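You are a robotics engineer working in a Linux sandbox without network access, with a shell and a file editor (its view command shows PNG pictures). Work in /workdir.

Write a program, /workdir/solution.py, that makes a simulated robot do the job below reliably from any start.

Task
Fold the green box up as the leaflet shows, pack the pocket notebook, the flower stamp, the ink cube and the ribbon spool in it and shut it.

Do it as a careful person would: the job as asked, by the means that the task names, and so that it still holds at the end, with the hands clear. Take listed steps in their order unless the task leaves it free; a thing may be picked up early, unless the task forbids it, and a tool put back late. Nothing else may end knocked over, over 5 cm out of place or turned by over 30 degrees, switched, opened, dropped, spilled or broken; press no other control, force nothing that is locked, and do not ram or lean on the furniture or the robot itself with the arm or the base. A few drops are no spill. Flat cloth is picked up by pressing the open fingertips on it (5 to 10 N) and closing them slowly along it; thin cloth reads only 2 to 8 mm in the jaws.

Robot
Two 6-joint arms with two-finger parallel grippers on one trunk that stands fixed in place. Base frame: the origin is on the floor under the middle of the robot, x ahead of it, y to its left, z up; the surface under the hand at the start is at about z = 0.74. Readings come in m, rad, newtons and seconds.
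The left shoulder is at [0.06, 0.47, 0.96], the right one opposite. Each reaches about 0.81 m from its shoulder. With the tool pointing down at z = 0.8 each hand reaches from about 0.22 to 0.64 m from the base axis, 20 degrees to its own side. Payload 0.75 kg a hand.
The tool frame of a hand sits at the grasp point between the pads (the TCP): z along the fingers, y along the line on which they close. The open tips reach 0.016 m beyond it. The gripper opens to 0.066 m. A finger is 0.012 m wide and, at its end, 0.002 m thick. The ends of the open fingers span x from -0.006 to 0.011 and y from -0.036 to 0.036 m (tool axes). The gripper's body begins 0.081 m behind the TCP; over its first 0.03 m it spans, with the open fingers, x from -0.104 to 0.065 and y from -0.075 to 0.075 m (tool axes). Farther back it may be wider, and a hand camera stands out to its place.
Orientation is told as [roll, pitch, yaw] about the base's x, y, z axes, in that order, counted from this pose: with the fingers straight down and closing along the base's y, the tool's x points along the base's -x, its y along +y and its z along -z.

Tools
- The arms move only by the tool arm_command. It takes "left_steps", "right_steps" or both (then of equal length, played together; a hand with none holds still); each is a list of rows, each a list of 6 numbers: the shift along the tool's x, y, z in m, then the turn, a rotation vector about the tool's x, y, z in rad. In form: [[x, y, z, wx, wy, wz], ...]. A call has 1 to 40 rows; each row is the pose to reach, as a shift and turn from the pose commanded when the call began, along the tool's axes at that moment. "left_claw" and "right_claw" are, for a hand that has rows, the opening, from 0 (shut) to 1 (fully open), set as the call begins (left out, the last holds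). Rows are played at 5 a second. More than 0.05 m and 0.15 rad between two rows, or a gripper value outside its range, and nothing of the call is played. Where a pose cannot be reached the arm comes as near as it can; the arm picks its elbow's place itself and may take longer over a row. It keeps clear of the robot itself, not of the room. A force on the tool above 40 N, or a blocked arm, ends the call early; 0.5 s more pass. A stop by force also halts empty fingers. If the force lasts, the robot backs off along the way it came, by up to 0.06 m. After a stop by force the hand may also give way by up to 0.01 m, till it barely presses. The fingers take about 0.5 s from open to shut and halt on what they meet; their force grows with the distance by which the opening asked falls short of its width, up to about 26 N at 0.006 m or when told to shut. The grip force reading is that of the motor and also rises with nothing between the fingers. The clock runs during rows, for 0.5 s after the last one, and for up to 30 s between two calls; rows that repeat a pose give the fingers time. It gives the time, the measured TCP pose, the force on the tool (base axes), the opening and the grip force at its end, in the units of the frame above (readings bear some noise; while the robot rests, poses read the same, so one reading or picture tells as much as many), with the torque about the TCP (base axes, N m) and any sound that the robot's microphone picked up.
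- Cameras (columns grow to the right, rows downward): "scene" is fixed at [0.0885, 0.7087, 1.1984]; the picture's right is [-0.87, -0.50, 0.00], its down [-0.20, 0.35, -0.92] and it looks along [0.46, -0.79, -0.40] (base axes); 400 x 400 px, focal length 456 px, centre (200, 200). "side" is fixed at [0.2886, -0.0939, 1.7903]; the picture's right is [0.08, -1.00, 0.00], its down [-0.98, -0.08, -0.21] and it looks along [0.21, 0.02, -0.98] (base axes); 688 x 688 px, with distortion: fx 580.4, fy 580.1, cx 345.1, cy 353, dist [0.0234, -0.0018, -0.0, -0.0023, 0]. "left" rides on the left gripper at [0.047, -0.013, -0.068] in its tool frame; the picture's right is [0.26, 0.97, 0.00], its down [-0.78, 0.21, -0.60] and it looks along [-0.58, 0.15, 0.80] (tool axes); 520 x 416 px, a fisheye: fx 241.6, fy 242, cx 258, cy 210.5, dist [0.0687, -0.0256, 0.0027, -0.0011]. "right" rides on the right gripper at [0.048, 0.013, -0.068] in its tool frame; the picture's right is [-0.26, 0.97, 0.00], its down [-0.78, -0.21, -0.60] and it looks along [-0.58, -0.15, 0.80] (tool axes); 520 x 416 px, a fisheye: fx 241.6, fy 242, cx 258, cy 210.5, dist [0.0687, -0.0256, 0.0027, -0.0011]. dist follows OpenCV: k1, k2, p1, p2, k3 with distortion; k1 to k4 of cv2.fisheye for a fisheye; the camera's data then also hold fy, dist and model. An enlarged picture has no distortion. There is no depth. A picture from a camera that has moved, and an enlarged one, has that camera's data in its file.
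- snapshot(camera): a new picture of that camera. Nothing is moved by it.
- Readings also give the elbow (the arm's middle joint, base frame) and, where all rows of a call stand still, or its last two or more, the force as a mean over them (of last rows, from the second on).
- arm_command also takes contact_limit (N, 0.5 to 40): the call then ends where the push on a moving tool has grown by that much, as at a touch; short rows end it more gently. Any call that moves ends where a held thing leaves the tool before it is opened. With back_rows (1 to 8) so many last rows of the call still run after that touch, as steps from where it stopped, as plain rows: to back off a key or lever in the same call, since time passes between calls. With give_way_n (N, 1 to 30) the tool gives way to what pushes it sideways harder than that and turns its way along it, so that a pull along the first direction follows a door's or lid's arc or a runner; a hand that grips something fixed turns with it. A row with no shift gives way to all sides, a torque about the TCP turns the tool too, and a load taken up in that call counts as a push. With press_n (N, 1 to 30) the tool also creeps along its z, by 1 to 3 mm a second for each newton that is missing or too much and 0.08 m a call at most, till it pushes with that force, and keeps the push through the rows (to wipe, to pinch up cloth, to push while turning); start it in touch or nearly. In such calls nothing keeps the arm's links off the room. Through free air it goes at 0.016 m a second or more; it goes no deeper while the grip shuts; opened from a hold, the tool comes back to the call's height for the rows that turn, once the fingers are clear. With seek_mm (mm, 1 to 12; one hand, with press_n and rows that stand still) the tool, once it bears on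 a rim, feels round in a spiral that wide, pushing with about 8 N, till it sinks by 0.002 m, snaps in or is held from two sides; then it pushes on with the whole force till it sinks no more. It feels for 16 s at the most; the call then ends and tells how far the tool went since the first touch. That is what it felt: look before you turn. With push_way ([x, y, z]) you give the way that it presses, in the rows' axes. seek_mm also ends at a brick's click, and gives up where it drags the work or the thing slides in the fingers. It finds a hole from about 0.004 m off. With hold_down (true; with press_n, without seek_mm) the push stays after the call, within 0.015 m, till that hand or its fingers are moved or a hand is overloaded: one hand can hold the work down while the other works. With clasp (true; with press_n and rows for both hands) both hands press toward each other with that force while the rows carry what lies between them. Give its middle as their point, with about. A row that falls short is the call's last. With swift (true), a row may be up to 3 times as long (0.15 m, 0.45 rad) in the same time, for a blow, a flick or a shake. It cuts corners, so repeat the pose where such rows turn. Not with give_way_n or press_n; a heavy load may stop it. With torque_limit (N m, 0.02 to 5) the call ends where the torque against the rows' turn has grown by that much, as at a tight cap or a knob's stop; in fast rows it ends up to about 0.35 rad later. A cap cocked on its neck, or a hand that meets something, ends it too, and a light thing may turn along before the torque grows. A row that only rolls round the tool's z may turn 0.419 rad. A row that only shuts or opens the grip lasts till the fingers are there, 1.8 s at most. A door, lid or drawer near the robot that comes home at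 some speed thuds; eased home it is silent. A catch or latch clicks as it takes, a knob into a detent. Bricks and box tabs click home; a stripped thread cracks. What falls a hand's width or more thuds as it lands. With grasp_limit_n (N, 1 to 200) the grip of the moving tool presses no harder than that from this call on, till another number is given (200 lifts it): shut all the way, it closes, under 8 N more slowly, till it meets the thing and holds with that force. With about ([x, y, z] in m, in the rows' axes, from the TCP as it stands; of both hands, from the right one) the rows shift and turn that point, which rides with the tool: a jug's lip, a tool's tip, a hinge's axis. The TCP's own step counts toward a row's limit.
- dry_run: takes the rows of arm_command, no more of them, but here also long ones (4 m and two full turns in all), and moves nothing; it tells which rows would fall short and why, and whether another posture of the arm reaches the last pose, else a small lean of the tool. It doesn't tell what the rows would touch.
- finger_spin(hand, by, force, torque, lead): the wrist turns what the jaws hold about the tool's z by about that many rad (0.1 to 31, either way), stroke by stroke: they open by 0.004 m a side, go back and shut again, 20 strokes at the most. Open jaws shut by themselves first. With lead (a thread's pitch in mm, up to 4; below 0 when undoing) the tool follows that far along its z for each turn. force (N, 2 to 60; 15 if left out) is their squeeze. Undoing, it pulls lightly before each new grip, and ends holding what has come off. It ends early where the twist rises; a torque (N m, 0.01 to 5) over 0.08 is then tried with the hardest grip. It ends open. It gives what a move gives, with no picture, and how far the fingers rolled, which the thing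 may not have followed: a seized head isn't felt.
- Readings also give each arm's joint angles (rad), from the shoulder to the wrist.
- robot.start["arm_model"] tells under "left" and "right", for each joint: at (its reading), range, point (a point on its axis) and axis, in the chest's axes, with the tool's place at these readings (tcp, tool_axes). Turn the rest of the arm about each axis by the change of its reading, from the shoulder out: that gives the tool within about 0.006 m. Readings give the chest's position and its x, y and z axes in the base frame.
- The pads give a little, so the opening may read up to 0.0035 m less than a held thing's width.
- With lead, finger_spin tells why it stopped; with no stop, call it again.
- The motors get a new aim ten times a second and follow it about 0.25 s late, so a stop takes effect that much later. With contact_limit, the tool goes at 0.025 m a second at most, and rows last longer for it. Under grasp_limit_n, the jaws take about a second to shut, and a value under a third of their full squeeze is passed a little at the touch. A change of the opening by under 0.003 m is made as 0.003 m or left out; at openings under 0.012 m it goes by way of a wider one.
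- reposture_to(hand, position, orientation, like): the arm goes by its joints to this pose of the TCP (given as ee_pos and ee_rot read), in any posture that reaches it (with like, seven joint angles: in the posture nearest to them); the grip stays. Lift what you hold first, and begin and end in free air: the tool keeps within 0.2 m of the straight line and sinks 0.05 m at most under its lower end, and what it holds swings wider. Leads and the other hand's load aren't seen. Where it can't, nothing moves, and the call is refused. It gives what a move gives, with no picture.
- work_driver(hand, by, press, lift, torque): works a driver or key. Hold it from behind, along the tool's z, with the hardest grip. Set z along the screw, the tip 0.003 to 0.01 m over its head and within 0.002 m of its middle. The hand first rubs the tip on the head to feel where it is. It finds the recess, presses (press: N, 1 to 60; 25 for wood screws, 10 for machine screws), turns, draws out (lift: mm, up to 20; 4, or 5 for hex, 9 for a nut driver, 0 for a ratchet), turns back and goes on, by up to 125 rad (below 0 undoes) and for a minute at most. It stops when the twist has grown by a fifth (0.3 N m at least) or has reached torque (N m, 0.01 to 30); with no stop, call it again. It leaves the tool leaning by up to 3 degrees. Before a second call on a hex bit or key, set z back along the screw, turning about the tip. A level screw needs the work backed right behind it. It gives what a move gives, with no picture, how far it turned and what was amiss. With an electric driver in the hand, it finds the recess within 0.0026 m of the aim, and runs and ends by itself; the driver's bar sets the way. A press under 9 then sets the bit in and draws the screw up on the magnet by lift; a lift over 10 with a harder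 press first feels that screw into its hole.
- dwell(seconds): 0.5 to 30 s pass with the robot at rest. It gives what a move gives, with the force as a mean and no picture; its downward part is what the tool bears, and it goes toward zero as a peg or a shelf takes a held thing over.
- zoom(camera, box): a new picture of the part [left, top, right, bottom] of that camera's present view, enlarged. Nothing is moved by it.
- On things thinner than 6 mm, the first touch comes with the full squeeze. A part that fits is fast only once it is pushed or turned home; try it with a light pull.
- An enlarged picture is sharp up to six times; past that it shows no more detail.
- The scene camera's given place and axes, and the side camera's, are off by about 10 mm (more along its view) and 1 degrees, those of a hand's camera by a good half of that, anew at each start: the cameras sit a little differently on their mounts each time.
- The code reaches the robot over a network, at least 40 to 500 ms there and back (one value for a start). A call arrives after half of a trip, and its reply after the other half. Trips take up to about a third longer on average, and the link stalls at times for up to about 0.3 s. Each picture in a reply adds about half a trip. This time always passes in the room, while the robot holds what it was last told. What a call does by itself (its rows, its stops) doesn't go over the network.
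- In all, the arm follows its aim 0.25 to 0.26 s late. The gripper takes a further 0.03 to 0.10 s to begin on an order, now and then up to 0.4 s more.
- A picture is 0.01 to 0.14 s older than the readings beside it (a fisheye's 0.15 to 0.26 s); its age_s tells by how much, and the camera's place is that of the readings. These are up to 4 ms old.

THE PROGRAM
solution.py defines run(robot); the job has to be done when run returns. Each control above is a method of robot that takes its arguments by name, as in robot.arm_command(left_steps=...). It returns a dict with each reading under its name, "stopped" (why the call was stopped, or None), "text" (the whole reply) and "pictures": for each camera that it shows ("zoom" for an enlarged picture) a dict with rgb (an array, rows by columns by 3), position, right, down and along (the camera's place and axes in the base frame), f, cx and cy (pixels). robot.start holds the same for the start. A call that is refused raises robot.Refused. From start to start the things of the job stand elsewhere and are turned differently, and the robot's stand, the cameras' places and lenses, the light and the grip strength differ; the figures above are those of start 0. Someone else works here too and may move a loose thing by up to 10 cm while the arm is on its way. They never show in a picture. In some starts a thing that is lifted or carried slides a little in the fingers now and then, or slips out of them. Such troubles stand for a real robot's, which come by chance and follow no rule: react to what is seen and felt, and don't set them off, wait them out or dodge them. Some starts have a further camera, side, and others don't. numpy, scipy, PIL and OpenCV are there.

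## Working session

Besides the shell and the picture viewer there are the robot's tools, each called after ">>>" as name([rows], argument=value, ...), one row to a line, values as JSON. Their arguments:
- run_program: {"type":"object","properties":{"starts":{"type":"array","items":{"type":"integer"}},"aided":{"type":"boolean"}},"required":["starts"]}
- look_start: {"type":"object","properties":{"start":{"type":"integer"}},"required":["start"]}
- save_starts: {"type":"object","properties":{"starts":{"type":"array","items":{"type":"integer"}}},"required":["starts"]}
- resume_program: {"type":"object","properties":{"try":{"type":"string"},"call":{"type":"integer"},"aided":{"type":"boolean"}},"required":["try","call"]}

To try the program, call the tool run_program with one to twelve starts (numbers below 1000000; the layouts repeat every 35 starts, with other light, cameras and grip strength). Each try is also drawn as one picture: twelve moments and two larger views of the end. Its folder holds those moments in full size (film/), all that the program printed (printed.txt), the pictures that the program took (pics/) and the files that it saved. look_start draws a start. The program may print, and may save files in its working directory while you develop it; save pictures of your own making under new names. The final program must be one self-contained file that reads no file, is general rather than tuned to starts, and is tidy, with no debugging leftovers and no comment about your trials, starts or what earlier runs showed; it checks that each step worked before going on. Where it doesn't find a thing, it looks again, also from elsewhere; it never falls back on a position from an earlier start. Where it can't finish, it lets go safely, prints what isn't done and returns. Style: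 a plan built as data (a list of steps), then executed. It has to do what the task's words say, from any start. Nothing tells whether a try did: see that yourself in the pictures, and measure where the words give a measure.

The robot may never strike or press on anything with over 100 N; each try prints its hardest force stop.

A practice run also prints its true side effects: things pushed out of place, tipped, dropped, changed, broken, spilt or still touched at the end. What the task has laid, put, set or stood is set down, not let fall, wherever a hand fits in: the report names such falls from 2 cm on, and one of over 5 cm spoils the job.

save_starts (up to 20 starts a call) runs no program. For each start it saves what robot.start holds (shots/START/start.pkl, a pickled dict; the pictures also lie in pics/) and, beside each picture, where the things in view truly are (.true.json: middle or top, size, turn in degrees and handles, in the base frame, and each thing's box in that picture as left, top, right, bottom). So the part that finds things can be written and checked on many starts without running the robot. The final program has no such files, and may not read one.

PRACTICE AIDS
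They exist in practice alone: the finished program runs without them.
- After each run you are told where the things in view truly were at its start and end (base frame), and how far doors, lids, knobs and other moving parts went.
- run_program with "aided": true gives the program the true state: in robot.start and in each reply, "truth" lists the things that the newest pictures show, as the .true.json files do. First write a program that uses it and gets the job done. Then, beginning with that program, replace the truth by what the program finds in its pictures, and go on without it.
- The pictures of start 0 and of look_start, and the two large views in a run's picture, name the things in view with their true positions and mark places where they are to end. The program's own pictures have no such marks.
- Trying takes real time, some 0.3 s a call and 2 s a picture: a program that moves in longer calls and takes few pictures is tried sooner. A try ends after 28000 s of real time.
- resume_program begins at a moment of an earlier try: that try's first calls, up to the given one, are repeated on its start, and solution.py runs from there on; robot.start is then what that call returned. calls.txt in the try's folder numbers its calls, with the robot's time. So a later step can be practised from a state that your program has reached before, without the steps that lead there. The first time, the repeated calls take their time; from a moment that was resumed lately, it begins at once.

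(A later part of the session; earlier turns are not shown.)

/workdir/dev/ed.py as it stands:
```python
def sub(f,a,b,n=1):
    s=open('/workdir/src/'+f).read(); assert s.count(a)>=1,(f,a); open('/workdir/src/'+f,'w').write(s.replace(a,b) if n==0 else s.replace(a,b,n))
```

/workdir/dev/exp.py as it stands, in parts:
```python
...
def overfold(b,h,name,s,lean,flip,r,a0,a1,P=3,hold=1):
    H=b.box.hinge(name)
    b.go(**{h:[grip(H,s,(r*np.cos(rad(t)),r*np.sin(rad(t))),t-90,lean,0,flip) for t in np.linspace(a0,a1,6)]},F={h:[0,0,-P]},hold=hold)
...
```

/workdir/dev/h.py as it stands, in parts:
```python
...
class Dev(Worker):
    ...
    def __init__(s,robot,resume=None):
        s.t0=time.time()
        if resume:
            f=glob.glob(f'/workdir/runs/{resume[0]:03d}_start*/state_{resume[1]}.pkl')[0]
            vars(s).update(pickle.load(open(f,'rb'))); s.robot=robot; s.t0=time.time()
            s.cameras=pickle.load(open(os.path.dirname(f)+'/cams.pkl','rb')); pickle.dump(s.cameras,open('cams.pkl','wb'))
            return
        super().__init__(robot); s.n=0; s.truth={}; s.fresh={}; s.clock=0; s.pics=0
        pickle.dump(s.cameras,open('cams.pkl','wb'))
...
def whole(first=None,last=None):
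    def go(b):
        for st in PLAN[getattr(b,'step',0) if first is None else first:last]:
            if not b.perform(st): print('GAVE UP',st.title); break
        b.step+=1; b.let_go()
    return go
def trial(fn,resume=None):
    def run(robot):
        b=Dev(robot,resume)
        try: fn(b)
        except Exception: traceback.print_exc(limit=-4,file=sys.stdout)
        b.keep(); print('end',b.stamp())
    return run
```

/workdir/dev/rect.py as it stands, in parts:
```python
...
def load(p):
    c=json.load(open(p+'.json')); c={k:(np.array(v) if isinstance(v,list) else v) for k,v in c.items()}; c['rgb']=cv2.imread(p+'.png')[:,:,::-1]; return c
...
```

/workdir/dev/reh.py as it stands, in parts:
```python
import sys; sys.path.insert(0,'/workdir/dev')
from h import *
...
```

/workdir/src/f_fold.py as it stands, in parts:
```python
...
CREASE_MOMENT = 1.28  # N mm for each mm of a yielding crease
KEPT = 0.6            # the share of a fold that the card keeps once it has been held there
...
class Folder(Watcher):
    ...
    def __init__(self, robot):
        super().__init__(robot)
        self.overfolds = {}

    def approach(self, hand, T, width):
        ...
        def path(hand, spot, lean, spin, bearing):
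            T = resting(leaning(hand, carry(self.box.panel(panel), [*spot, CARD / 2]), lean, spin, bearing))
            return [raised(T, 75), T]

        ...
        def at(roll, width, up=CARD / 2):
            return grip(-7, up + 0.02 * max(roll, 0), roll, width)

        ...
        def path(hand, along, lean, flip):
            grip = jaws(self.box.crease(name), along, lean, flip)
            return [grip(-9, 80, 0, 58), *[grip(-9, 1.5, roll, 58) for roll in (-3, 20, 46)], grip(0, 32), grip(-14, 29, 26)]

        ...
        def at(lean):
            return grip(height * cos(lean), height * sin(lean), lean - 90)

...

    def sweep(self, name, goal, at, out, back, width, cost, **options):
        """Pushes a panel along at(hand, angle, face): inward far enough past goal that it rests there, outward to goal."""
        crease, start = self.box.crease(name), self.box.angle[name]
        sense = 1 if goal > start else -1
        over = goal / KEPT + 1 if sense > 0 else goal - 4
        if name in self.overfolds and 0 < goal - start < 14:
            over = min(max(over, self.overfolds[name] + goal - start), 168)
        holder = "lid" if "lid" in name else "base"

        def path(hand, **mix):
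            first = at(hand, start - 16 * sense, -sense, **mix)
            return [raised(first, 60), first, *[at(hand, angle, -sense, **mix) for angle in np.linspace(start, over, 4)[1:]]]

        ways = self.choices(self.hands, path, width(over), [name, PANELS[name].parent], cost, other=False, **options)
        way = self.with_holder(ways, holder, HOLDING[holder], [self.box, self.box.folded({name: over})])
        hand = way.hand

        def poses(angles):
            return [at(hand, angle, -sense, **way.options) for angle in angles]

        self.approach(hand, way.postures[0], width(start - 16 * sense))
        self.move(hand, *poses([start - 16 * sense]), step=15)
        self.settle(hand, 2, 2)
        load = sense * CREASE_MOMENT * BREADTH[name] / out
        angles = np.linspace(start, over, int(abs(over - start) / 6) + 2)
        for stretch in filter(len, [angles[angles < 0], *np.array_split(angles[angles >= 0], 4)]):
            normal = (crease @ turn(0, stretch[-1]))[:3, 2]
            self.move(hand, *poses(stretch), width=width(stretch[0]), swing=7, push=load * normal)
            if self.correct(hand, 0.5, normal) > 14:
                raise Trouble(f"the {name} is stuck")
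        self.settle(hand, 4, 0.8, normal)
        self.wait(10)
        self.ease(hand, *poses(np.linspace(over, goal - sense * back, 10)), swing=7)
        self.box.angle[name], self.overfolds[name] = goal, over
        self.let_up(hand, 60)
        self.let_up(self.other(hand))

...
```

```bash
cd /workdir; cat > /tmp/e.py <<'EOF'
import sys; sys.path.insert(0,'/workdir/dev')
from ed import sub
sub('f_fold.py','''        self.overfolds = {}
''','''        self.aims, self.last_sense = {}, {}
''')
sub('f_fold.py','''    def sweep(self, name, goal, at, out, back, width, cost, **options):
        """Pushes a panel along at(hand, angle, face): inward far enough past goal that it rests there, outward to goal."""
        crease, start = self.box.crease(name), self.box.angle[name]
        sense = 1 if goal > start else -1
        over = goal / KEPT + 1 if sense > 0 else goal - 4
        if name in self.overfolds and 0 < goal - start < 14:
            over = min(max(over, self.overfolds[name] + goal - start), 168)
''','''    def overfold(self, name, goal):
        """Which way and how far to push a panel for it to rest at goal, allowing for what the last push gave."""
        short, sense = goal - self.box.angle[name], self.last_sense.pop(name, 0)
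        if sense and abs(short) < 16:
            self.aims[name, sense] = min(self.aims[name, sense] + short * (1.4 if sense > 0 else 1), 168)
        sense = 1 if short > 0 else -1
        return sense, self.aims.setdefault((name, sense), goal / KEPT + 1 if sense > 0 else goal + 2)

    def sweep(self, name, goal, at, out, back, width, cost, **options):
        """Pushes a panel along the poses at(hand, angle, face) and holds it there, so that it comes to rest at goal."""
        crease, start = self.box.crease(name), self.box.angle[name]
        sense, over = self.overfold(name, goal)
''')
sub('f_fold.py','self.box.angle[name], self.overfolds[name] = goal, over','self.box.angle[name], self.last_sense[name] = goal, sense')
sub('f_fold.py','load = sense * CREASE_MOMENT * BREADTH[name] / out','load = CREASE_MOMENT * BREADTH[name] / out * (sense > 0)')
EOF
python /tmp/e.py; python - <<'EOF'
s=open('/workdir/dev/h.py').read()
s=s.replace("            s.cameras=pickle.load(","            for k in('aims','last_sense'): vars(s).setdefault(k,{})\n            s.cameras=pickle.load(")
open('/workdir/dev/h.py','w').write(s)
EOF
cat > solution.py <<'EOF'
import sys; sys.path.insert(0,'/workdir/dev')
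from h import *
run=trial(whole(16,25),(90,1083))
EOF
```

```text
(no output)
```

>>> resume_program(try="090_start0", call=1083, aided=true)

```text
start 0: the program ran to its end; ended at 2702 s after 402 calls; force stops 2, the hardest at 50 N; side effects: none; picture: runs/097_start0/film.png
truly, at the start (base frame, m): green box middle [0.487, -0.109, 0.741], turned -1.0 degrees; pocket notebook middle [0.627, 0.297, 0.748], turned -35.0 degrees; green box inside top [0.487, -0.107, 0.743], turned -1.0 degrees; flower stamp middle [0.43, 0.277, 0.75], turned 10.0 degrees; ink cube middle [0.37, -0.438, 0.75], turned -88.0 degrees; ribbon spool middle [0.558, -0.429, 0.749], turned -169.0 degrees; green box left front ear middle [0.376, -0.215, 0.741], turned to -0.0 degrees (shut 90.0, open 0.0); green box left side middle [0.377, -0.108, 0.741], turned to 0.0 degrees (shut 90.0, open 0.0); green box front wall middle [0.486, -0.214, 0.741], turned to -0.0 degrees (shut 90.0, open 0.0); green box wall top middle [0.486, -0.241, 0.741], turned to -0.0 degrees (shut 90.0, open 0.0); green box inner wall middle [0.485, -0.268, 0.741], turned to 0.0 degrees (shut 90.0, open 0.0); green box left lid wing middle [0.39, 0.101, 0.741], turned to 0.0 degrees (shut 90.0, open 0.0); green box left back ear middle [0.379, -0.003, 0.741], turned to 0.0 degrees (shut 90.0, open 0.0); green box back wall middle [0.489, -0.004, 0.741], turned to -0.0 degrees (shut 90.0, open 0.0); green box right front ear middle [0.596, -0.218, 0.741], turned to -0.0 degrees (shut 90.0, open 0.0); green box lid middle [0.49, 0.096, 0.741], turned to 0.0 degrees (shut 90.0, open 0.0)
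truly, at the end (base frame, m): green box middle [0.418, -0.106, 0.741], turned -1.0 degrees; pocket notebook middle [0.42, -0.063, 0.751], turned -92.0 degrees; flower stamp middle [0.368, -0.127, 0.753], turned -91.0 degrees; ink cube middle [0.475, -0.124, 0.753], turned -2.0 degrees; ribbon spool middle [0.422, -0.128, 0.752], turned -159.0 degrees
truly, parts that move: green box left front ear turns from 90 (shut) to 0 (open) degrees: -0 at the start, -0 to 89.9 on the way, 89.6 at the end; green box left side turns from 90 (shut) to 0 (open) degrees: 0 at the start, 0 to 90.4 on the way, 89.8 at the end; green box front wall turns from 90 (shut) to 0 (open) degrees: -0 at the start, -0 to 90.4 on the way, 89.6 at the end; green box wall top turns from 90 (shut) to 0 (open) degrees: -0 at the start, -0 to 81.3 on the way, 76.5 at the end; green box inner wall turns from 90 (shut) to 0 (open) degrees: 0 at the start, 0 to 102.5 on the way, 102.4 at the end; green box left lid wing turns from 90 (shut) to 0 (open) degrees: 0 at the start, 0 to 98.9 on the way, 89.7 at the end; green box left back ear turns from 90 (shut) to 0 (open) degrees: 0 at the start, 0 to 97.2 on the way, 88.1 at the end; green box back wall turns from 90 (shut) to 0 (open) degrees: -0 at the start, -1.5 to 90.9 on the way, 51.5 at the end
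 flower stamp [1196 p253 2042s real 188 cpu 32]
  slide (410,-20,0.0)
  way 1196 r 1.00 wa=front wall,al=-30,le=0,fl=0
  look 1219 (411,-22,0.2) err(-0.4,-0.6,0.4) wt=53/77 iw=98/102
  way 1219 l 0.75 go=0,si=180,le=15,fl=0
  things 1224 fs(418,462,0.7) err(-0.4,0.4,2)
  things 1236 fs(358,-50,-92.3) err(-1.0,-0.7,-0)
  look 1244 (409,-21,-0.2) err(-0.5,-0.0,0.4) wt=54/77 iw=98/102
#23 pack the ink cube [1244 p266 2129s real 261 cpu 46]
While trying to pack the ink cube: the ink cube's place in the box is taken.
  look 1260 (409,-21,-0.3) err(-0.5,-0.6,0.3) wt=54/77 iw=98/102
While trying to pack the ink cube: the ink cube's place in the box is taken.
  look 1278 (410,-21,-0.3) err(-0.2,-0.4,0.4) wt=54/77 iw=98/102
  way 1280 r 0.85 go=0,si=0,le=8,fl=0
  things 1285 ic(370,-439,3.7) err(0.0,-0.6,2)
  things 1298 ic(465,-50,177.7) err(-0.4,0.6,-0)
  look 1306 (409,-21,-0.3) err(-0.6,-0.5,0.3) wt=55/77 iw=98/102
#24 shut the lid [1306 p284 2238s real 345 cpu 62]
  way 1306 l 1.00 al=0,le=40,sw=0,sp=0
  way 1306 r 0.43 al=40,le=40,fl=1
  TEXT 1331 stopped in row 2 (left hand): the force on the tool passed its limit at 50 N (the readings are from after the stop)
While trying to shut the lid: the arm stopped in row 2 (left hand): the force on the tool passed its limit at 50 N.
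  look 1345 (412,-58,-0.7) err(0.9,-0.7,0.2) wt=55/77 iw=98/102 bw=46/46 lid=21/21 rlw=78/75
  way 1347 l 1.00 al=0,le=40,sw=0,sp=0
  way 1347 r 0.25 al=40,le=40,fl=1
  TEXT 1372 stopped in row 2 (left hand): the force on the tool passed its limit at 46 N (the readings are from after the stop)
While trying to shut the lid: the arm stopped in row 2 (left hand): the force on the tool passed its limit at 46 N.
  look 1386 (416,-87,-0.8) err(0.8,-1.0,0.2) wt=56/76 iw=98/102 bw=46/45 lid=21/21 rlw=76/72
  way 1388 l 1.00 al=0,le=40,sw=0,sp=0
  way 1388 r 0.25 al=40,le=50,fl=0
  look 1420 (415,-98,0.4) err(-0.4,-1.0,0.3) rbe=86/90 wt=56/76 iw=98/102 lid=67/66 lf=88/84
  way 1420 r 1.00 le=50,sw=0,sp=0
  look 1447 (417,-101,0.2) err(0.5,-1.5,0.3) wt=57/76 iw=98/102 bw=52/52 lid=54/54
  way 1447 l 1.00 al=0,le=40,sw=0,sp=135
While trying to shut the lid: no hand can hold the box.
  look 1461 (417,-101,0.2) err(0.4,-1.4,0.2) wt=57/76 iw=98/102 bw=52/52 lid=54/54
  way 1463 l 1.00 al=0,le=40,sw=0,sp=0
While trying to shut the lid: no hand can hold the box.
  look 1477 (417,-101,0.2) err(0.4,-1.3,0.2) wt=57/76 iw=98/102 bw=52/52 lid=54/54
GAVE UP shut the lid
end [1485 p324 2702s real 1157 cpu 587]
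```

```bash
cd /workdir; head -36 runs/097_start0/printed.txt | cut -c1-170; awk '$1>=1306 && $1<=1334 || $1>=1400 && $1<=1440' runs/097_start0/trace.txt | grep -v "visit\|park\|anchor" | cut -c1-170
```

```text
#16 fold the left lid wing [1083 p227 1808s real 0 cpu 1]
  way 1083 l 0.96 al=20,le=0,sp=135
  way 1083 r 0.85 sp=(45, 15),le=30,sp=135,be=0
  look 1115 (409,-75,-0.8) err(1.1,-0.9,0.1) wt=52/81 llw=89/90
#17 lift the right lid wing [1115 p234 1875s real 50 cpu 10]
#18 fold the right lid wing [1115 p234 1875s real 50 cpu 10]
#19 raise the back wall [1115 p234 1875s real 50 cpu 10]
  way 1115 l 1.00 al=0,le=40,sw=0,sp=0
  way 1115 r 0.83 al=20,le=30,fl=0
  look 1142 (410,-81,-1.5) err(0.6,-1.3,0.2) lbe=86/89 wt=52/78 bw=43/43 lid=4/5
#20 pack the pocket notebook [1142 p241 1940s real 110 cpu 21]
  way 1142 l 0.43 go=0,si=0,le=25,fl=1
  things 1147 pn(628,298,-35.3) err(0.9,1.1,-0)
  things 1164 pn(415,-48,87.7) err(4.5,-0.7,-0)
  look 1172 (409,-80,-1.6) err(-0.5,-0.4,0.2) wt=53/78
#21 pack the ribbon spool [1172 p247 1998s real 153 cpu 27]
  way 1172 r 0.97 go=0,si=195,le=0,fl=0
  things 1177 rs(558,-430,-158.3) err(0.1,-0.6,-4)
  things 1188 rs(411,-110,158.2) err(0.9,1.0,4)
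  look 1196 (409,-80,-1.6) err(-0.5,-0.0,0.2) wt=53/78
#22 pack the flower stamp [1196 p253 2042s real 188 cpu 32]
  slide (410,-20,0.0)
  way 1196 r 1.00 wa=front wall,al=-30,le=0,fl=0
  look 1219 (411,-22,0.2) err(-0.4,-0.6,0.4) wt=53/77 iw=98/102
  way 1219 l 0.75 go=0,si=180,le=15,fl=0
  things 1224 fs(418,462,0.7) err(-0.4,0.4,2)
  things 1236 fs(358,-50,-92.3) err(-1.0,-0.7,-0)
  look 1244 (409,-21,-0.2) err(-0.5,-0.0,0.4) wt=54/77 iw=98/102
#23 pack the ink cube [1244 p266 2129s real 261 cpu 46]
While trying to pack the ink cube: the ink cube's place in the box is taken.
  look 1260 (409,-21,-0.3) err(-0.5,-0.6,0.3) wt=54/77 iw=98/102
While trying to pack the ink cube: the ink cube's place in the box is taken.
  look 1278 (410,-21,-0.3) err(-0.2,-0.4,0.4) wt=54/77 iw=98/102
  way 1280 r 0.85 go=0,si=0,le=8,fl=0
  things 1285 ic(370,-439,3.7) err(0.0,-0.6,2)
  things 1298 ic(465,-50,177.7) err(-0.4,0.6,-0)
1309 2256s travel:144<approach:26 | r* [85 -73 72] m[-2 -1 -2] F[-9 -4 2] w24 g0
1314 2259s take_hold:51<shut_lid:131 | r* [87 -37 34] m[0 0 2] F[-9 -5 6] w24 g0
1315 2260s settle:350<take_hold:52 | r* [87 -35 32] m[0 1 1] F[-9 -5 6] w24 g0
1316 2261s settle:350<take_hold:52 | r* [87 -35 32] m[1 1 1] F[5 2 7] w24 g0
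1317 2262s settle:350<take_hold:52 | r* [88 -35 32] m[1 1 1] F[8 5 8] w24 g0
1318 2264s take_hold:53<shut_lid:131 | r* [86 -34 31] m[-1 3 0] F[5 3 8] w2 g26
1319 2265s shut_lid:132<perform:182 | r* [86 -34 31] m[-1 3 0] F[1 2 12] w2 g26
1320 2268s travel:144<approach:26 | l* [-2 239 54] m[-2 0 0] F[2 0 3] w0 g20 | r [86 -34 31] m[-1 2 0] F[6 6 10] w2 g26
1322 2275s shut_lid:134<perform:182 | l* [5 3 129] m[5 6 3] F[-12 15 7] w0 g20 | r [87 -37 31] m[1 -1 0] F[2 0 13] w2 g26
1323 2276s settle:350<shut_lid:135 | l* [6 0 128] m[6 3 3] F[-13 16 8] w0 g21 | r [89 -38 31] m[2 -2 0] F[4 1 12] w2 g26
1324 2277s settle:350<shut_lid:135 | l* [6 -1 128] m[6 1 3] F[3 3 11] w0 g20 | r [89 -39 31] m[2 -2 0] F[4 1 11] w2 g26
1325 2278s settle:350<shut_lid:135 | l* [5 -1 128] m[5 2 3] F[-1 6 10] w0 g20 | r [89 -39 31] m[2 -2 0] F[4 2 12] w2 g26
1326 2279s drop_hold:58<shut_lid:137 | l [1 -4 127] m[1 -1 2] F[0 3 9] w0 g20 | r* [86 -38 28] m[0 -1 -3] F[-1 -1 3] w24 g0
1327 2281s drop_hold:59<shut_lid:137 | l [1 -4 126] m[1 -1 1] F[0 5 9] w0 g20 | r* [86 -72 71] m[-1 0 -2] F[11 6 -7] w24 g0
1330 2288s shut_lid:139<perform:182 | l* [3 -16 118] m[3 -13 39] F[-4 10 32] w0 g20
1331 2289s settle:350<shut_lid:140 | l* [4 -15 115] m[4 -12 37] F[-1 0 0] w0 g0
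1332 2290s let_go:161<perform:173 | l* [5 -15 116] m[0 0 0] F[-2 1 0] w0 g0
1333 2292s let_go:161<perform:173 | l* [3 15 147] m[0 -1 -1] F[9 -9 -4] w0 g0
1400 2474s take_hold:53<shut_lid:131 | r* [86 -35 33] m[-1 2 1] F[-1 0 9] w2 g26
1401 2475s shut_lid:132<perform:182 | r* [86 -35 33] m[-1 2 1] F[5 3 13] w2 g26
1402 2478s travel:144<approach:26 | l* [-1 199 111] m[-1 -1 -1] F[2 -1 3] w0 g20 | r [85 -35 33] m[-1 1 1] F[4 4 13] w2 g26
1404 2484s shut_lid:134<perform:182 | l* [3 1 129] m[3 4 4] F[-14 16 5] w0 g20 | r [87 -38 33] m[0 -1 1] F[1 1 13] w2 g26
1405 2485s settle:350<shut_lid:135 | l* [3 -2 128] m[3 1 3] F[-12 17 6] w0 g20 | r [87 -39 33] m[1 -2 1] F[3 0 12] w2 g26
1406 2486s settle:350<shut_lid:135 | l* [3 -3 128] m[3 0 3] F[-12 16 6] w0 g20 | r [88 -39 33] m[1 -2 1] F[3 1 12] w2 g26
1407 2487s settle:350<shut_lid:135 | l* [3 -4 127] m[3 -1 2] F[4 0 9] w0 g20 | r [88 -39 33] m[2 -3 1] F[3 2 11] w2 g26
1408 2488s drop_hold:58<shut_lid:137 | l [1 -4 125] m[1 -2 -1] F[2 -1 8] w0 g20 | r* [87 -39 30] m[0 -2 -1] F[3 1 1] w24 g0
1409 2490s drop_hold:59<shut_lid:137 | l [1 -4 123] m[1 -2 -2] F[2 -1 7] w0 g20 | r* [86 -79 67] m[0 0 0] F[10 3 -7] w24 g0
1412 2498s shut_lid:139<perform:182 | l* [-4 -6 74] m[-4 -3 -4] F[4 -3 5] w0 g20
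1413 2499s settle:350<shut_lid:140 | l* [-4 -3 72] m[-4 0 -6] F[7 -9 -2] w0 g20
1414 2500s settle:350<shut_lid:140 | l* [-3 -3 75] m[-3 0 -3] F[4 -4 -4] w0 g20
1415 2501s settle:350<shut_lid:140 | l* [-2 -3 77] m[-2 0 -2] F[1 -2 -5] w0 g20
1421 2516s travel:144<approach:26 | l [2 7 84] m[1 -1 5] F[1 -3 -1] w0 g20 | r* [0 -125 107] m[0 0 0] F[2 0 3] w0 g19
1423 2518s tuck_flap:114<shut_lid:143 | l [2 7 84] m[1 -1 6] F[2 -3 -2] w0 g20 | r* [-1 -98 85] m[-1 0 0] F[-6 -2 2] w0 g19
1424 2521s tuck_flap:116<shut_lid:143 | l [2 7 85] m[2 -1 6] F[3 -3 -1] w0 g20 | r* [-1 -69 86] m[-1 2 2] F[-7 -5 3] w0 g18
1425 2522s settle:350<tuck_flap:117 | l [2 7 85] m[2 -1 6] F[3 -2 -2] w0 g20 | r* [-1 -69 85] m[-1 2 0] F[-6 -4 3] w0 g18
1426 2523s settle:350<tuck_flap:117 | l [2 7 85] m[2 -1 7] F[2 -2 -1] w0 g20 | r* [-3 -70 84] m[-3 1 -1] F[3 0 1] w0 g18
1427 2524s settle:350<tuck_flap:117 | l [2 7 86] m[2 -1 7] F[3 -2 -2] w0 g20 | r* [0 -70 85] m[0 1 0] F[-7 -2 2] w0 g18
1428 2526s tuck_flap:118<shut_lid:143 | l* [3 7 73] m[2 -2 4] F[0 0 7] w0 g20 | r* [2 -70 74] m[2 -1 1] F[-5 -4 4] w0 g18
1429 2528s tuck_flap:119<shut_lid:143 | l [3 7 72] m[2 -1 3] F[0 1 5] w0 g20 | r* [-1 -125 106] m[-1 0 -1] F[9 2 -5] w0 g19
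1432 2535s shut_lid:146<perform:182 | l* [2 8 55] m[1 0 5] F[-4 4 11] w0 g20
1433 2535s press:30<shut_lid:147 | l* [2 8 55] m[1 0 5] F[-8 9 10] w0 g20
1434 2536s press:31<shut_lid:147 | l* [2 8 54] m[2 0 3] F[-1 0 12] w0 g20
1435 2538s press:32<shut_lid:147 | l* [2 8 52] m[2 0 2] F[4 -6 16] w0 g20
1436 2548s shut_lid:148<perform:182 | l [2 9 51] m[1 0 0] F[1 -2 17] w0 g20
1437 2550s let_up:35<shut_lid:150 | l* [2 9 51] m[1 0 1] F[-5 5 7] w0 g19
1438 2551s let_up:36<shut_lid:150 | l* [1 10 148] m[1 1 -2] F[1 0 -5] w0 g20
1439 2562s shut_lid:151<perform:182 | l [2 9 153] m[1 0 3] F[2 -2 -4] w0 g20
```

View /workdir/runs/097_start0/film.png

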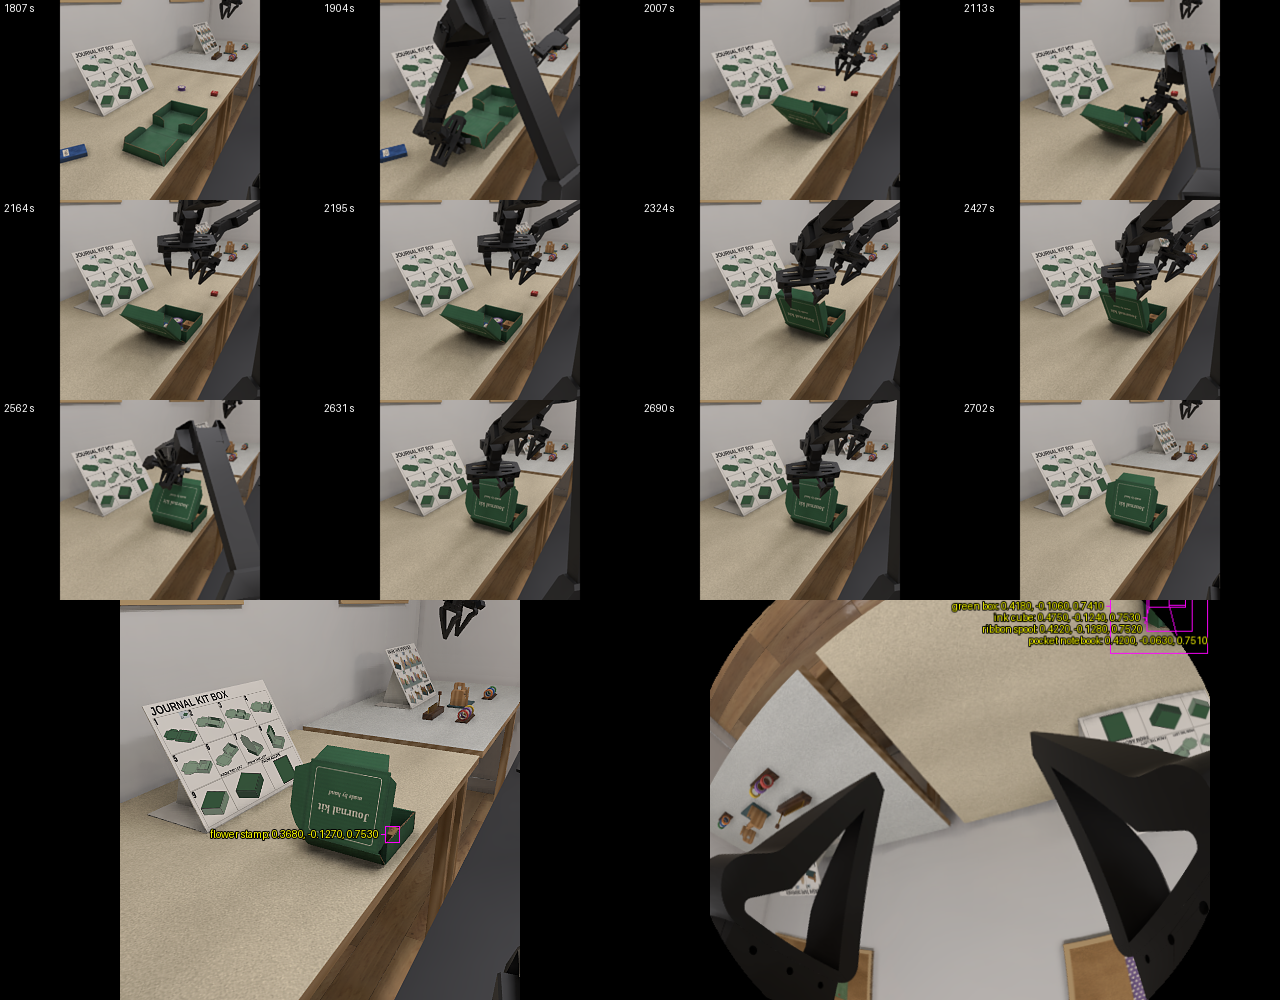

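```bash
cd /workdir; ls; wc -l src/*; ls dev; ls runs | tail -5
```

```text
dev
old
pics
runs
shots
solution.py
src
start0
   355 src/a_core.py
    90 src/b_box.py
   451 src/c_see.py
   155 src/d_plan.py
   223 src/e_watch.py
   335 src/f_fold.py
   151 src/g_lid.py
   241 src/h_pack.py
   196 src/i_run.py
  2197 total
__pycache__
build.sh
cal0.pkl
cal1.py
cal2.py
cal3.py
cal4.py
col.py
ctr
ed.py
exp.py
exp2.py
fing.py
geo.py
h.py
head.py
idn.py
lib.py
m.png
m2.png
maps.py
mont.py
rect.py
reh.py
t1.py
t2.py
t3.py
t4.py
t5.py
t6.py
tab.py
tab2.py
v.py
vis.py
093_start0
094_start0
095_start0
096_start0
097_start0
```

```bash
cd /workdir; cat src/a_core.py
```

```text
"""Folds the mailer box as its leaflet shows, packs the four things and shuts the lid.

Lengths are in mm and angles in degrees, except joint angles (rad) and what goes to the robot.
"""
import copy
import itertools
import re
from collections import namedtuple
from contextlib import suppress

import cv2
import numpy as np
from numpy.lib.stride_tricks import sliding_window_view
from scipy.linalg import block_diag
from scipy.ndimage import gaussian_filter1d, map_coordinates
from scipy.spatial.transform import Rotation


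class Trouble(Exception):
    """A step did not do what it should."""


# ---------------------------------------------------------------- geometry

X, Y, Z = np.eye(3)


def sin(angle):
    return np.sin(np.radians(angle))


def cos(angle):
    return np.cos(np.radians(angle))


def unit(v):
    return v / (np.linalg.norm(v, axis=-1, keepdims=True) + 1e-12)


def pose(place, axes=np.eye(3)):
    T = np.zeros(np.shape(place)[:-1] + (4, 4))
    T[..., :3, :3], T[..., :3, 3], T[..., 3, 3] = axes, place, 1
    return T


def shift(x, y, z):
    return pose(np.array([x, y, z], float))


def about(axis, rad):
    """Rotation matrices about the x, y or z axis (0, 1, 2)."""
    i, j = (axis + 1) % 3, (axis + 2) % 3
    R = np.zeros(np.shape(rad) + (3, 3))
    R[..., axis, axis] = 1
    R[..., i, i] = R[..., j, j] = np.cos(rad)
    R[..., j, i] = np.sin(rad)
    R[..., i, j] = -R[..., j, i]
    return R


def turn(axis, angle):
    return pose(np.zeros(3), about(axis, np.radians(angle)))


def nudge(x):
    """The pose of a shift and a rotation vector."""
    return pose(x[:3], Rotation.from_rotvec(x[3:]).as_matrix())


def apart(A, B):
    """The shift and rotation vector that lead from A to B, in A's axes."""
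    D = inverse(A) @ B
    return np.r_[D[:3, 3], Rotation.from_matrix(D[:3, :3]).as_rotvec()]


def inverse(T):
    return pose(-T[:3, :3].T @ T[:3, 3], T[:3, :3].T)


def carry(T, points):
    return np.asarray(points, float) @ T[:3, :3].T + T[:3, 3]


def raised(T, height):
    return shift(0, 0, height) @ T


def heading(T):
    return np.degrees(np.arctan2(T[1, 0], T[0, 0]))


def wrap(angle, period=360):
    return (angle + period / 2) % period - period / 2


def parts(A, B, step, swing):
    d = apart(A, B)
    return max(1, int(np.ceil(max(np.linalg.norm(d[:3]) / step, np.degrees(np.linalg.norm(d[3:])) / swing))))


def line(A, B, count):
    d = apart(A, B)
    return [A @ nudge(d * (i + 1) / count) for i in range(count)]


# ---------------------------------------------------------------- arms

DOWN = np.diag([-1.0, 1, -1, 1])
TIP = np.array([3.5, 0, 16])
OPEN = 66.0
UPPER, BEND, FOREARM, WRIST = np.hypot(60, 300), np.arctan2(60, 300), 300.0, 199.7
LOW = np.array([-3.054, -1.815, 0.035, -3.054, -1.8326, -3.054])
HIGH = np.array([3.054, 1.2217, 3.1067, 3.054, 2.199, 3.054])
LINK_MASS = np.array([0.79, 0.32, 0.41, 0.12, 0.6])
SOFT = np.array([8, 4, 4, 23, 9, 20]) * 1e-3
SAG = np.array([0, 2.7, 1.3, 23, 9, 20]) * 1e-3
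STICK = np.array([1.2, 1.0, 7, 2.7, 3.3, 2.2]) * 1e-3
STICK_LOADED = np.array([0, 1.7, 0, 0, 0, 0]) * 1e-3
FINGER_BALLS = np.array([(0, 2, -5, 5), (-1, 6, -21, 10), (-3, 10, -38, 16), (-3, 14, -58, 22), (-3, 15, -82, 24)])
BODY_BALLS = np.array([(9, y, -110, 27) for y in (-58, -30, 0, 30, 58)]
                      + [(-3, 0, -134, 36), (-3, 0, -176, 32), (-3, 0, -216, 42), (-88, 0, -108, 33),
                         (-58, 0, -126, 26), (57, 13, -92, 18), (39, 13, -104, 14)])
FINGERS = 2 * len(FINGER_BALLS)


def tool_reading(reply, name):
    axes = Rotation.from_euler("xyz", reply[name + "_ee_rot"]).as_matrix()
    return pose(1000 * np.array(reply[name + "_ee_pos"]), axes) @ DOWN


def camera_pose(picture):
    axes = np.stack([picture[name] for name in ("right", "down", "along")], 1)
    return pose(1000 * np.array(picture["position"]), Rotation.from_matrix(axes).as_matrix())


class Hand:
    """One arm. Its poses are those of the point between the fingertips' ends."""

    def __init__(self, name, reply):
        self.name = name
        self.sign = 1 if name == "right" else -1
        self.shoulder = np.array([60.0, -470 * self.sign, 960])
        self.offsets, self.base, self.tip = np.zeros(6), np.eye(4), pose(TIP)
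        self.load = None
        self.take(reply)
        self.mount = self.given_mount = inverse(self.reading) @ camera_pose(reply["pictures"][name])
        self.reset(self.read, self.reading)

    def take(self, reply):
        self.reading = tool_reading(reply, self.name)
        self.read = self.solve_as_read(self.reading)
        self.width = 1000 * reply[self.name + "_width"]
        self.squeeze = reply[self.name + "_gripper_force"]
        self.force = np.array(reply[self.name + "_force"])

    def reset(self, goal, sent):
        self.goal, self.sent = goal, sent
        self.way, self.trim, self.push = np.zeros(6), np.zeros(6), np.zeros(3)

    def links(self, q):
        swing = about(2, self.sign * q[..., 0])
        fore = swing @ about(1, q[..., 1] + q[..., 2])
        roll = fore @ about(2, self.sign * q[..., 3])
        tool = roll @ about(1, q[..., 4]) @ about(2, self.sign * q[..., 5])
        elbow = self.shoulder + UPPER * (swing @ about(1, q[..., 1] + BEND))[..., 2]
        return swing, fore, roll, tool, elbow, elbow + FOREARM * fore[..., 2]

    def as_read(self, q):
        *_, tool, _, wrist = self.links(q)
        return pose(wrist + WRIST * tool[..., 2], tool)

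    def solve_as_read(self, T):
        d = T[..., :3, 3] - WRIST * T[..., :3, 2] - self.shoulder
        c = np.clip(((d * d).sum(-1) - UPPER ** 2 - FOREARM ** 2) / (2 * UPPER * FOREARM), -1, 1)
        elbow, swing = np.arccos(c), np.arctan2(d[..., 1], d[..., 0])
        up = (np.arctan2(np.hypot(d[..., 0], d[..., 1]), d[..., 2])
              - np.arctan2(FOREARM * np.sin(elbow), UPPER + FOREARM * c))
        M = np.swapaxes(about(2, swing) @ about(1, up + elbow), -1, -2) @ T[..., :3, :3]
        return np.stack([self.sign * swing, up - BEND, elbow + BEND,
                         self.sign * np.arctan2(M[..., 1, 2], M[..., 0, 2]), np.arccos(np.clip(M[..., 2, 2], -1, 1)),
                         self.sign * np.arctan2(M[..., 2, 1], -M[..., 2, 0])], -1)

    def at(self, q=None):
        return self.base @ self.as_read((self.read if q is None else q) + self.offsets) @ self.tip

    def camera(self, q):
        return self.base @ self.as_read(q + self.offsets) @ self.mount

    def solve(self, T):
        return self.solve_as_read(inverse(self.base) @ T @ inverse(self.tip)) - self.offsets

    @staticmethod
    def margin(q):
        """How far the postures along a path keep from limits, a stretched elbow and a straight wrist."""
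        room = np.minimum(np.minimum(q - LOW, HIGH - q).min(-1), np.minimum(q[..., 4] - 0.2, 0.7 * (q[..., 2] - 0.5)))
        jumps = np.abs(np.diff(q, axis=-2)).max(axis=(-1, -2), initial=0) > 2.5
        return np.where(jumps, -1, room.min(-1))

    def mechanics(self, q):
        """The joint torques of the arm's weight (N m) and the fingertip's motion per joint (m/rad)."""
        swing, fore, roll, tool, elbow, wrist = self.links(q)
        axes = np.array([self.sign * Z, swing[:, 1], swing[:, 1], self.sign * fore[:, 2], roll[:, 1],
                         self.sign * tool[:, 2]])
        pivots = np.array([self.shoulder, self.shoulder, elbow, wrist, wrist, wrist])
        masses = np.array([0.32 * self.shoulder + 0.68 * elbow, 0.65 * elbow + 0.35 * wrist,
                           0.15 * elbow + 0.85 * wrist, wrist + tool @ [0, 0, 46], wrist + tool @ [-25, 0, 100]])
        levers = (np.cross(masses - pivots[:, None], -Z) * axes[:, None]).sum(-1) / 1000
        weight = (9.81 * LINK_MASS * levers * (np.arange(1, 6) >= np.arange(6)[:, None])).sum(1)
        return weight, np.cross(axes, wrist + (WRIST + TIP[2]) * tool[:, 2] - pivots) / 1000

    def bearing(self, q):
        """The command under which the arm's weight leaves it at q."""
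        return self.as_read(q - SAG * self.mechanics(q)[0])

    def aim(self, q, push):
        """The command that brings the soft joints to q, against weight and friction, pushing with push."""
        weight, motion = self.mechanics(q)
        self.way, self.goal = np.clip(self.way + (q - self.goal) / 0.003, -1, 1), q
        friction = (STICK + STICK_LOADED * np.abs(weight - motion @ push)) * self.way
        return self.as_read(q - SAG * weight + friction + self.trim + SOFT * (motion @ push))

    def balls(self, q, width):
        """Spheres that enclose the fingers, the gripper and the forearm: centres and radii."""
        own = np.concatenate([FINGER_BALLS * [1, side, 1, 1] + [0, side * width / 2, 0, 0] for side in (-1, 1)]
                             + [BODY_BALLS * [1, self.sign, 1, 1]])
        T = self.at(q)
        *_, elbow, wrist = self.links(q + self.offsets)
        share = np.linspace(0.17, 1, 6)[:, None]
        centres = [own[:, :3] @ np.swapaxes(T[..., :3, :3], -1, -2) + T[..., None, :3, 3],
                   wrist[..., None, :] * (1 - share) + elbow[..., None, :] * share]
        return np.concatenate(centres, -2), np.r_[own[:, 3], [45] * 6]


class Rig:
    """Moves the two arms."""

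    def __init__(self, robot):
        self.robot, self.clicks = robot, 0
        self.hands = self.left, self.right = [Hand(name, robot.start) for name in ("left", "right")]

    def other(self, hand):
        return self.left if hand is self.right else self.right

    def call(self, control, **arguments):
        try:
            reply = getattr(self.robot, control)(**arguments)
        except self.robot.Refused as refusal:
            raise Trouble(f"{control} was refused: {refusal}")
        self.clicks += sum(row.count("click") for row in reply["text"].splitlines() if row.startswith("heard"))
        if "left_ee_pos" in reply:
            for hand in self.hands:
                hand.take(reply)
        return reply

    def wait(self, seconds):
        self.call("dwell", seconds=seconds)

    def anchor(self, hand, q=None):
        """Gives the arm an absolute command, from which later rows are counted."""
        q = hand.goal if q is None else q
        T = hand.bearing(q)
        self.call("reposture_to", hand=hand.name, position=(T[:3, 3] / 1000).tolist(),
                  orientation=Rotation.from_matrix((T @ DOWN)[:3, :3]).as_euler("xyz").tolist())
        hand.reset(q, T)

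    def play(self, postures, pushes=None, widths=None, **options):
        """Plays equally long lists of postures; a new push sets in over the first three."""
        first = {hand: hand.push for hand in postures}
        for hand, push in (pushes or {}).items():
            hand.push = np.array(push, float)
        for hand, width in (widths or {}).items():
            options[hand.name + "_claw"] = float(np.clip(width / OPEN, 0, 1))
        count = len(next(iter(postures.values())))
        shares = np.minimum(1, np.arange(1, count + 1) / min(count, 3))
        rows = [{hand: hand.aim(postures[hand][i], first[hand] + share * (hand.push - first[hand])) for hand in postures}
                for i, share in enumerate(shares)]
        for _ in range(count + 4):
            rows = self.send(self.subdivide(rows), options)
            if not rows:
                return
        raise Trouble("the arm keeps stopping")

    @staticmethod
    def subdivide(rows):
        fine = [{hand: hand.sent for hand in rows[0]}]
        for row in rows:
            pieces = max(parts(fine[-1][hand], T, 48, 8.4) for hand, T in row.items())
            fine += [dict(zip(row, poses)) for poses in zip(*[line(fine[-1][hand], T, pieces) for hand, T in row.items()])]
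        return fine[1:]

    def send(self, rows, options):
        """Plays as many rows as one call takes and returns those still to play."""
        steps = {hand.name + "_steps": [(apart(hand.sent, row[hand]) / [1e3, 1e3, 1e3, 1, 1, 1]).tolist()
                                        for row in rows[:40]] for hand in rows[0]}
        stopped = self.call("arm_command", **steps, **options)["stopped"]
        if not stopped:
            for hand, T in rows[:40][-1].items():
                hand.sent = T
            return rows[40:]
        held, row = {hand: hand.sent for hand in self.hands}, re.search(r"row (\d+)", stopped)
        for hand in self.hands:
            hand.sent = hand.bearing(hand.read)
        if row and "left the tool" in stopped and not any(hand.load for hand in self.hands):
            return [{**held, **poses} for poses in rows[min(int(row[1]), len(rows)) - 1:]]
        for hand in self.hands:
            hand.reset(hand.read, hand.sent)
        raise Trouble("the arm " + re.split(r";| \(the", stopped)[0])

    def move_both(self, paths, pushes=None, widths=None, step=12, swing=4, hold=0, **options):
        """Takes each hand along straight lines through its poses, at step mm and swing degrees a row."""
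        postures = {hand: [] for hand in paths}
        last = {hand: hand.at(hand.goal) for hand in paths}
        for poses in zip(*paths.values()):
            count = max(parts(last[hand], T, step, swing) for hand, T in zip(paths, poses))
            for hand, T in zip(paths, poses):
                postures[hand] += list(hand.solve(np.array(line(last[hand], T, count))))
                last[hand] = T
        for hand in paths:
            postures[hand] += postures[hand][-1:] * hold
            if hand.margin(np.array([hand.goal] + postures[hand])[1:]) < -0.06:
                raise Trouble(f"the {hand.name} arm cannot follow its path")
        self.play(postures, pushes, widths, **options)

    def move(self, hand, *poses, push=None, width=None, **options):
        self.move_both({hand: poses}, None if push is None else {hand: push},
                       None if width is None else {hand: width}, **options)

    def stay(self, hand, rows, **options):
        self.move(hand, hand.at(hand.goal), hold=rows - 1, **options)

    @staticmethod
    def miss(hand, along=None):
        """How far the fingertips are from their goal: in all, or only along a direction."""
        off = (hand.at(hand.goal) - hand.at())[:3, 3]
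        return off if along is None else (off @ along) * along

    def correct(self, hand, gain=0.7, along=None):
        """Learns from the readings how much the next commands must lead; returns the miss in mm."""
        off = self.miss(hand, along)
        miss = hand.solve(pose(off - self.miss(hand)) @ hand.at(hand.goal)) - hand.read
        hand.way = np.where(np.abs(miss) > 0.002, np.sign(miss), hand.way)
        hand.trim = np.clip(hand.trim + gain * miss * (np.abs(miss) > 0.001), -2 * SOFT - 0.03, 2 * SOFT + 0.03)
        return np.linalg.norm(off)

    def settle(self, hand, tries=3, within=1.2, along=None):
        for _ in range(tries):
            if np.linalg.norm(self.miss(hand, along)) < within:
                break
            self.correct(hand, 0.7, along)
            self.stay(hand, 2)

    def ease(self, hand, *poses, **options):
        """A move that takes all push off the hand."""
        hand.trim = np.zeros(6)
        self.move(hand, *poses, push=np.zeros(3), **options)
```

```bash
cd /workdir; cat src/b_box.py
```

```text
# ---------------------------------------------------------------- the box

CARD = 3.0
Panel = namedtuple("Panel", "parent hinge outward outline")
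Block = namedtuple("Block", "name frame low high")


def symmetric(*half):
    return [*half, *[(-x, y) for x, y in reversed(half)]]


def both_sides(name, parent, hinge, outward, outline):
    """A panel on the right of the blank and its mirror image on the left."""
    mirror = np.array([-1, 1])
    return {name.format("right"): Panel(parent.format("right"), hinge, outward, np.array(outline)),
            name.format("left"): Panel(parent.format("left"), hinge * mirror, outward * mirror,
                                       np.array(outline)[::-1] * mirror)}


def across(name, parent, y, *half):
    return {name: Panel(parent, (0, y), (0, np.sign(y)), np.array(symmetric(*half)))}


# Outlines and creases as they lie in the flat blank: origin in the middle of the base, y toward the lid.
PANELS = {
    "base": Panel(None, (0, 0), (0, 1), np.array(symmetric((86.5, -81.6), (86.5, 81.6)))),
    **both_sides("{} side", "base", (86.5, 0), (1, 0), [(86.5, -78.3), (133.5, -78.3), (133.5, 78.3), (86.5, 78.3)]),
    **both_sides("{} front ear", "{} side", (110.8, -78.3), (0, -1),
                 [(89.8, -137.8), (121.3, -137.8), (131.8, -118), (131.8, -78.3), (89.8, -78.3)]),
    **both_sides("{} back ear", "{} side", (110.8, 78.3), (0, 1),
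                 [(89.8, 78.3), (131.8, 78.3), (131.8, 113), (121.3, 132.5), (89.8, 132.5)]),
    **across("front wall", "base", -81.6, (88, -128.6), (88, -81.6)),
    **across("wall top", "front wall", -128.6, (83.5, -135.2), (83.5, -128.6)),
    **across("inner wall", "wall top", -135.2, (30, -180), (32, -182.8), (63, -182.8), (65, -180), (80.7, -180),
             (83.5, -135.2)),
    **across("back wall", "base", 81.6, (86.5, 81.6), (86.5, 128.6)),
    **across("lid", "back wall", 128.6, (82.1, 128.6), (82.1, 281.7)),
    **both_sides("{} lid wing", "lid", (82.1, 205), (1, 0),
                 [(82.1, 135), (89.5, 136.7), (97.3, 141.5), (105.4, 150.2), (113.5, 163), (121.3, 178),
                  (121.3, 260), (82.1, 275.3)]),
    **across("lid flap", "lid", 281.7, (77, 281.7), (65.7, 320.5)),
}
CREASED = [name for name in PANELS if name != "base"]
# A crease's frame has x along the crease, y out along the unfolded panel and z out of the inner face.
CREASE = {name: pose(np.r_[p.hinge, 0], np.stack([np.cross([*p.outward, 0], Z), [*p.outward, 0], Z], 1))
          for name, p in PANELS.items()}
OUTLINE = {name: carry(inverse(CREASE[name]), np.c_[p.outline, np.zeros(len(p.outline))]) for name, p in PANELS.items()}
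LENGTH = {name: outline[:, 1].max() for name, outline in OUTLINE.items()}
BREADTH = {name: np.ptp(outline[:, 0]) for name, outline in OUTLINE.items()}


def full_height(name, spots, margin=12):
    """Those of the spots along a crease at which its panel has its whole length."""
    edge = OUTLINE[name][OUTLINE[name][:, 1] > LENGTH[name] - 1, 0]
    return [spot for spot in spots if edge.min() + margin <= spot <= edge.max() - margin]


class Box:
    """Where the box stands and how far each crease is folded."""

    def __init__(self, place):
        self.place = place
        self.angle = dict.fromkeys(PANELS, 0.0)

    def folded(self, angles):
        box = Box(self.place)
        box.angle = {**self.angle, **angles}
        return box

    def moved(self, place):
        box = Box(place)
        box.angle = dict(self.angle)
        return box

    def side(self):
        """1 if the lid lies to the robot's left, -1 if to its right."""
        return 1 if self.place[1, 1] > 0 else -1

    def crease(self, name):
        parent = PANELS[name].parent
        return self.place if parent is None else self.panel(parent) @ inverse(CREASE[parent]) @ CREASE[name]

    def panel(self, name):
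        return self.crease(name) @ turn(0, self.angle[name])

    def blocks(self):
        return [Block(name, self.panel(name), outline.min(0) - Z * CARD / 2, outline.max(0) + Z * CARD / 2)
                for name, outline in OUTLINE.items()]
```

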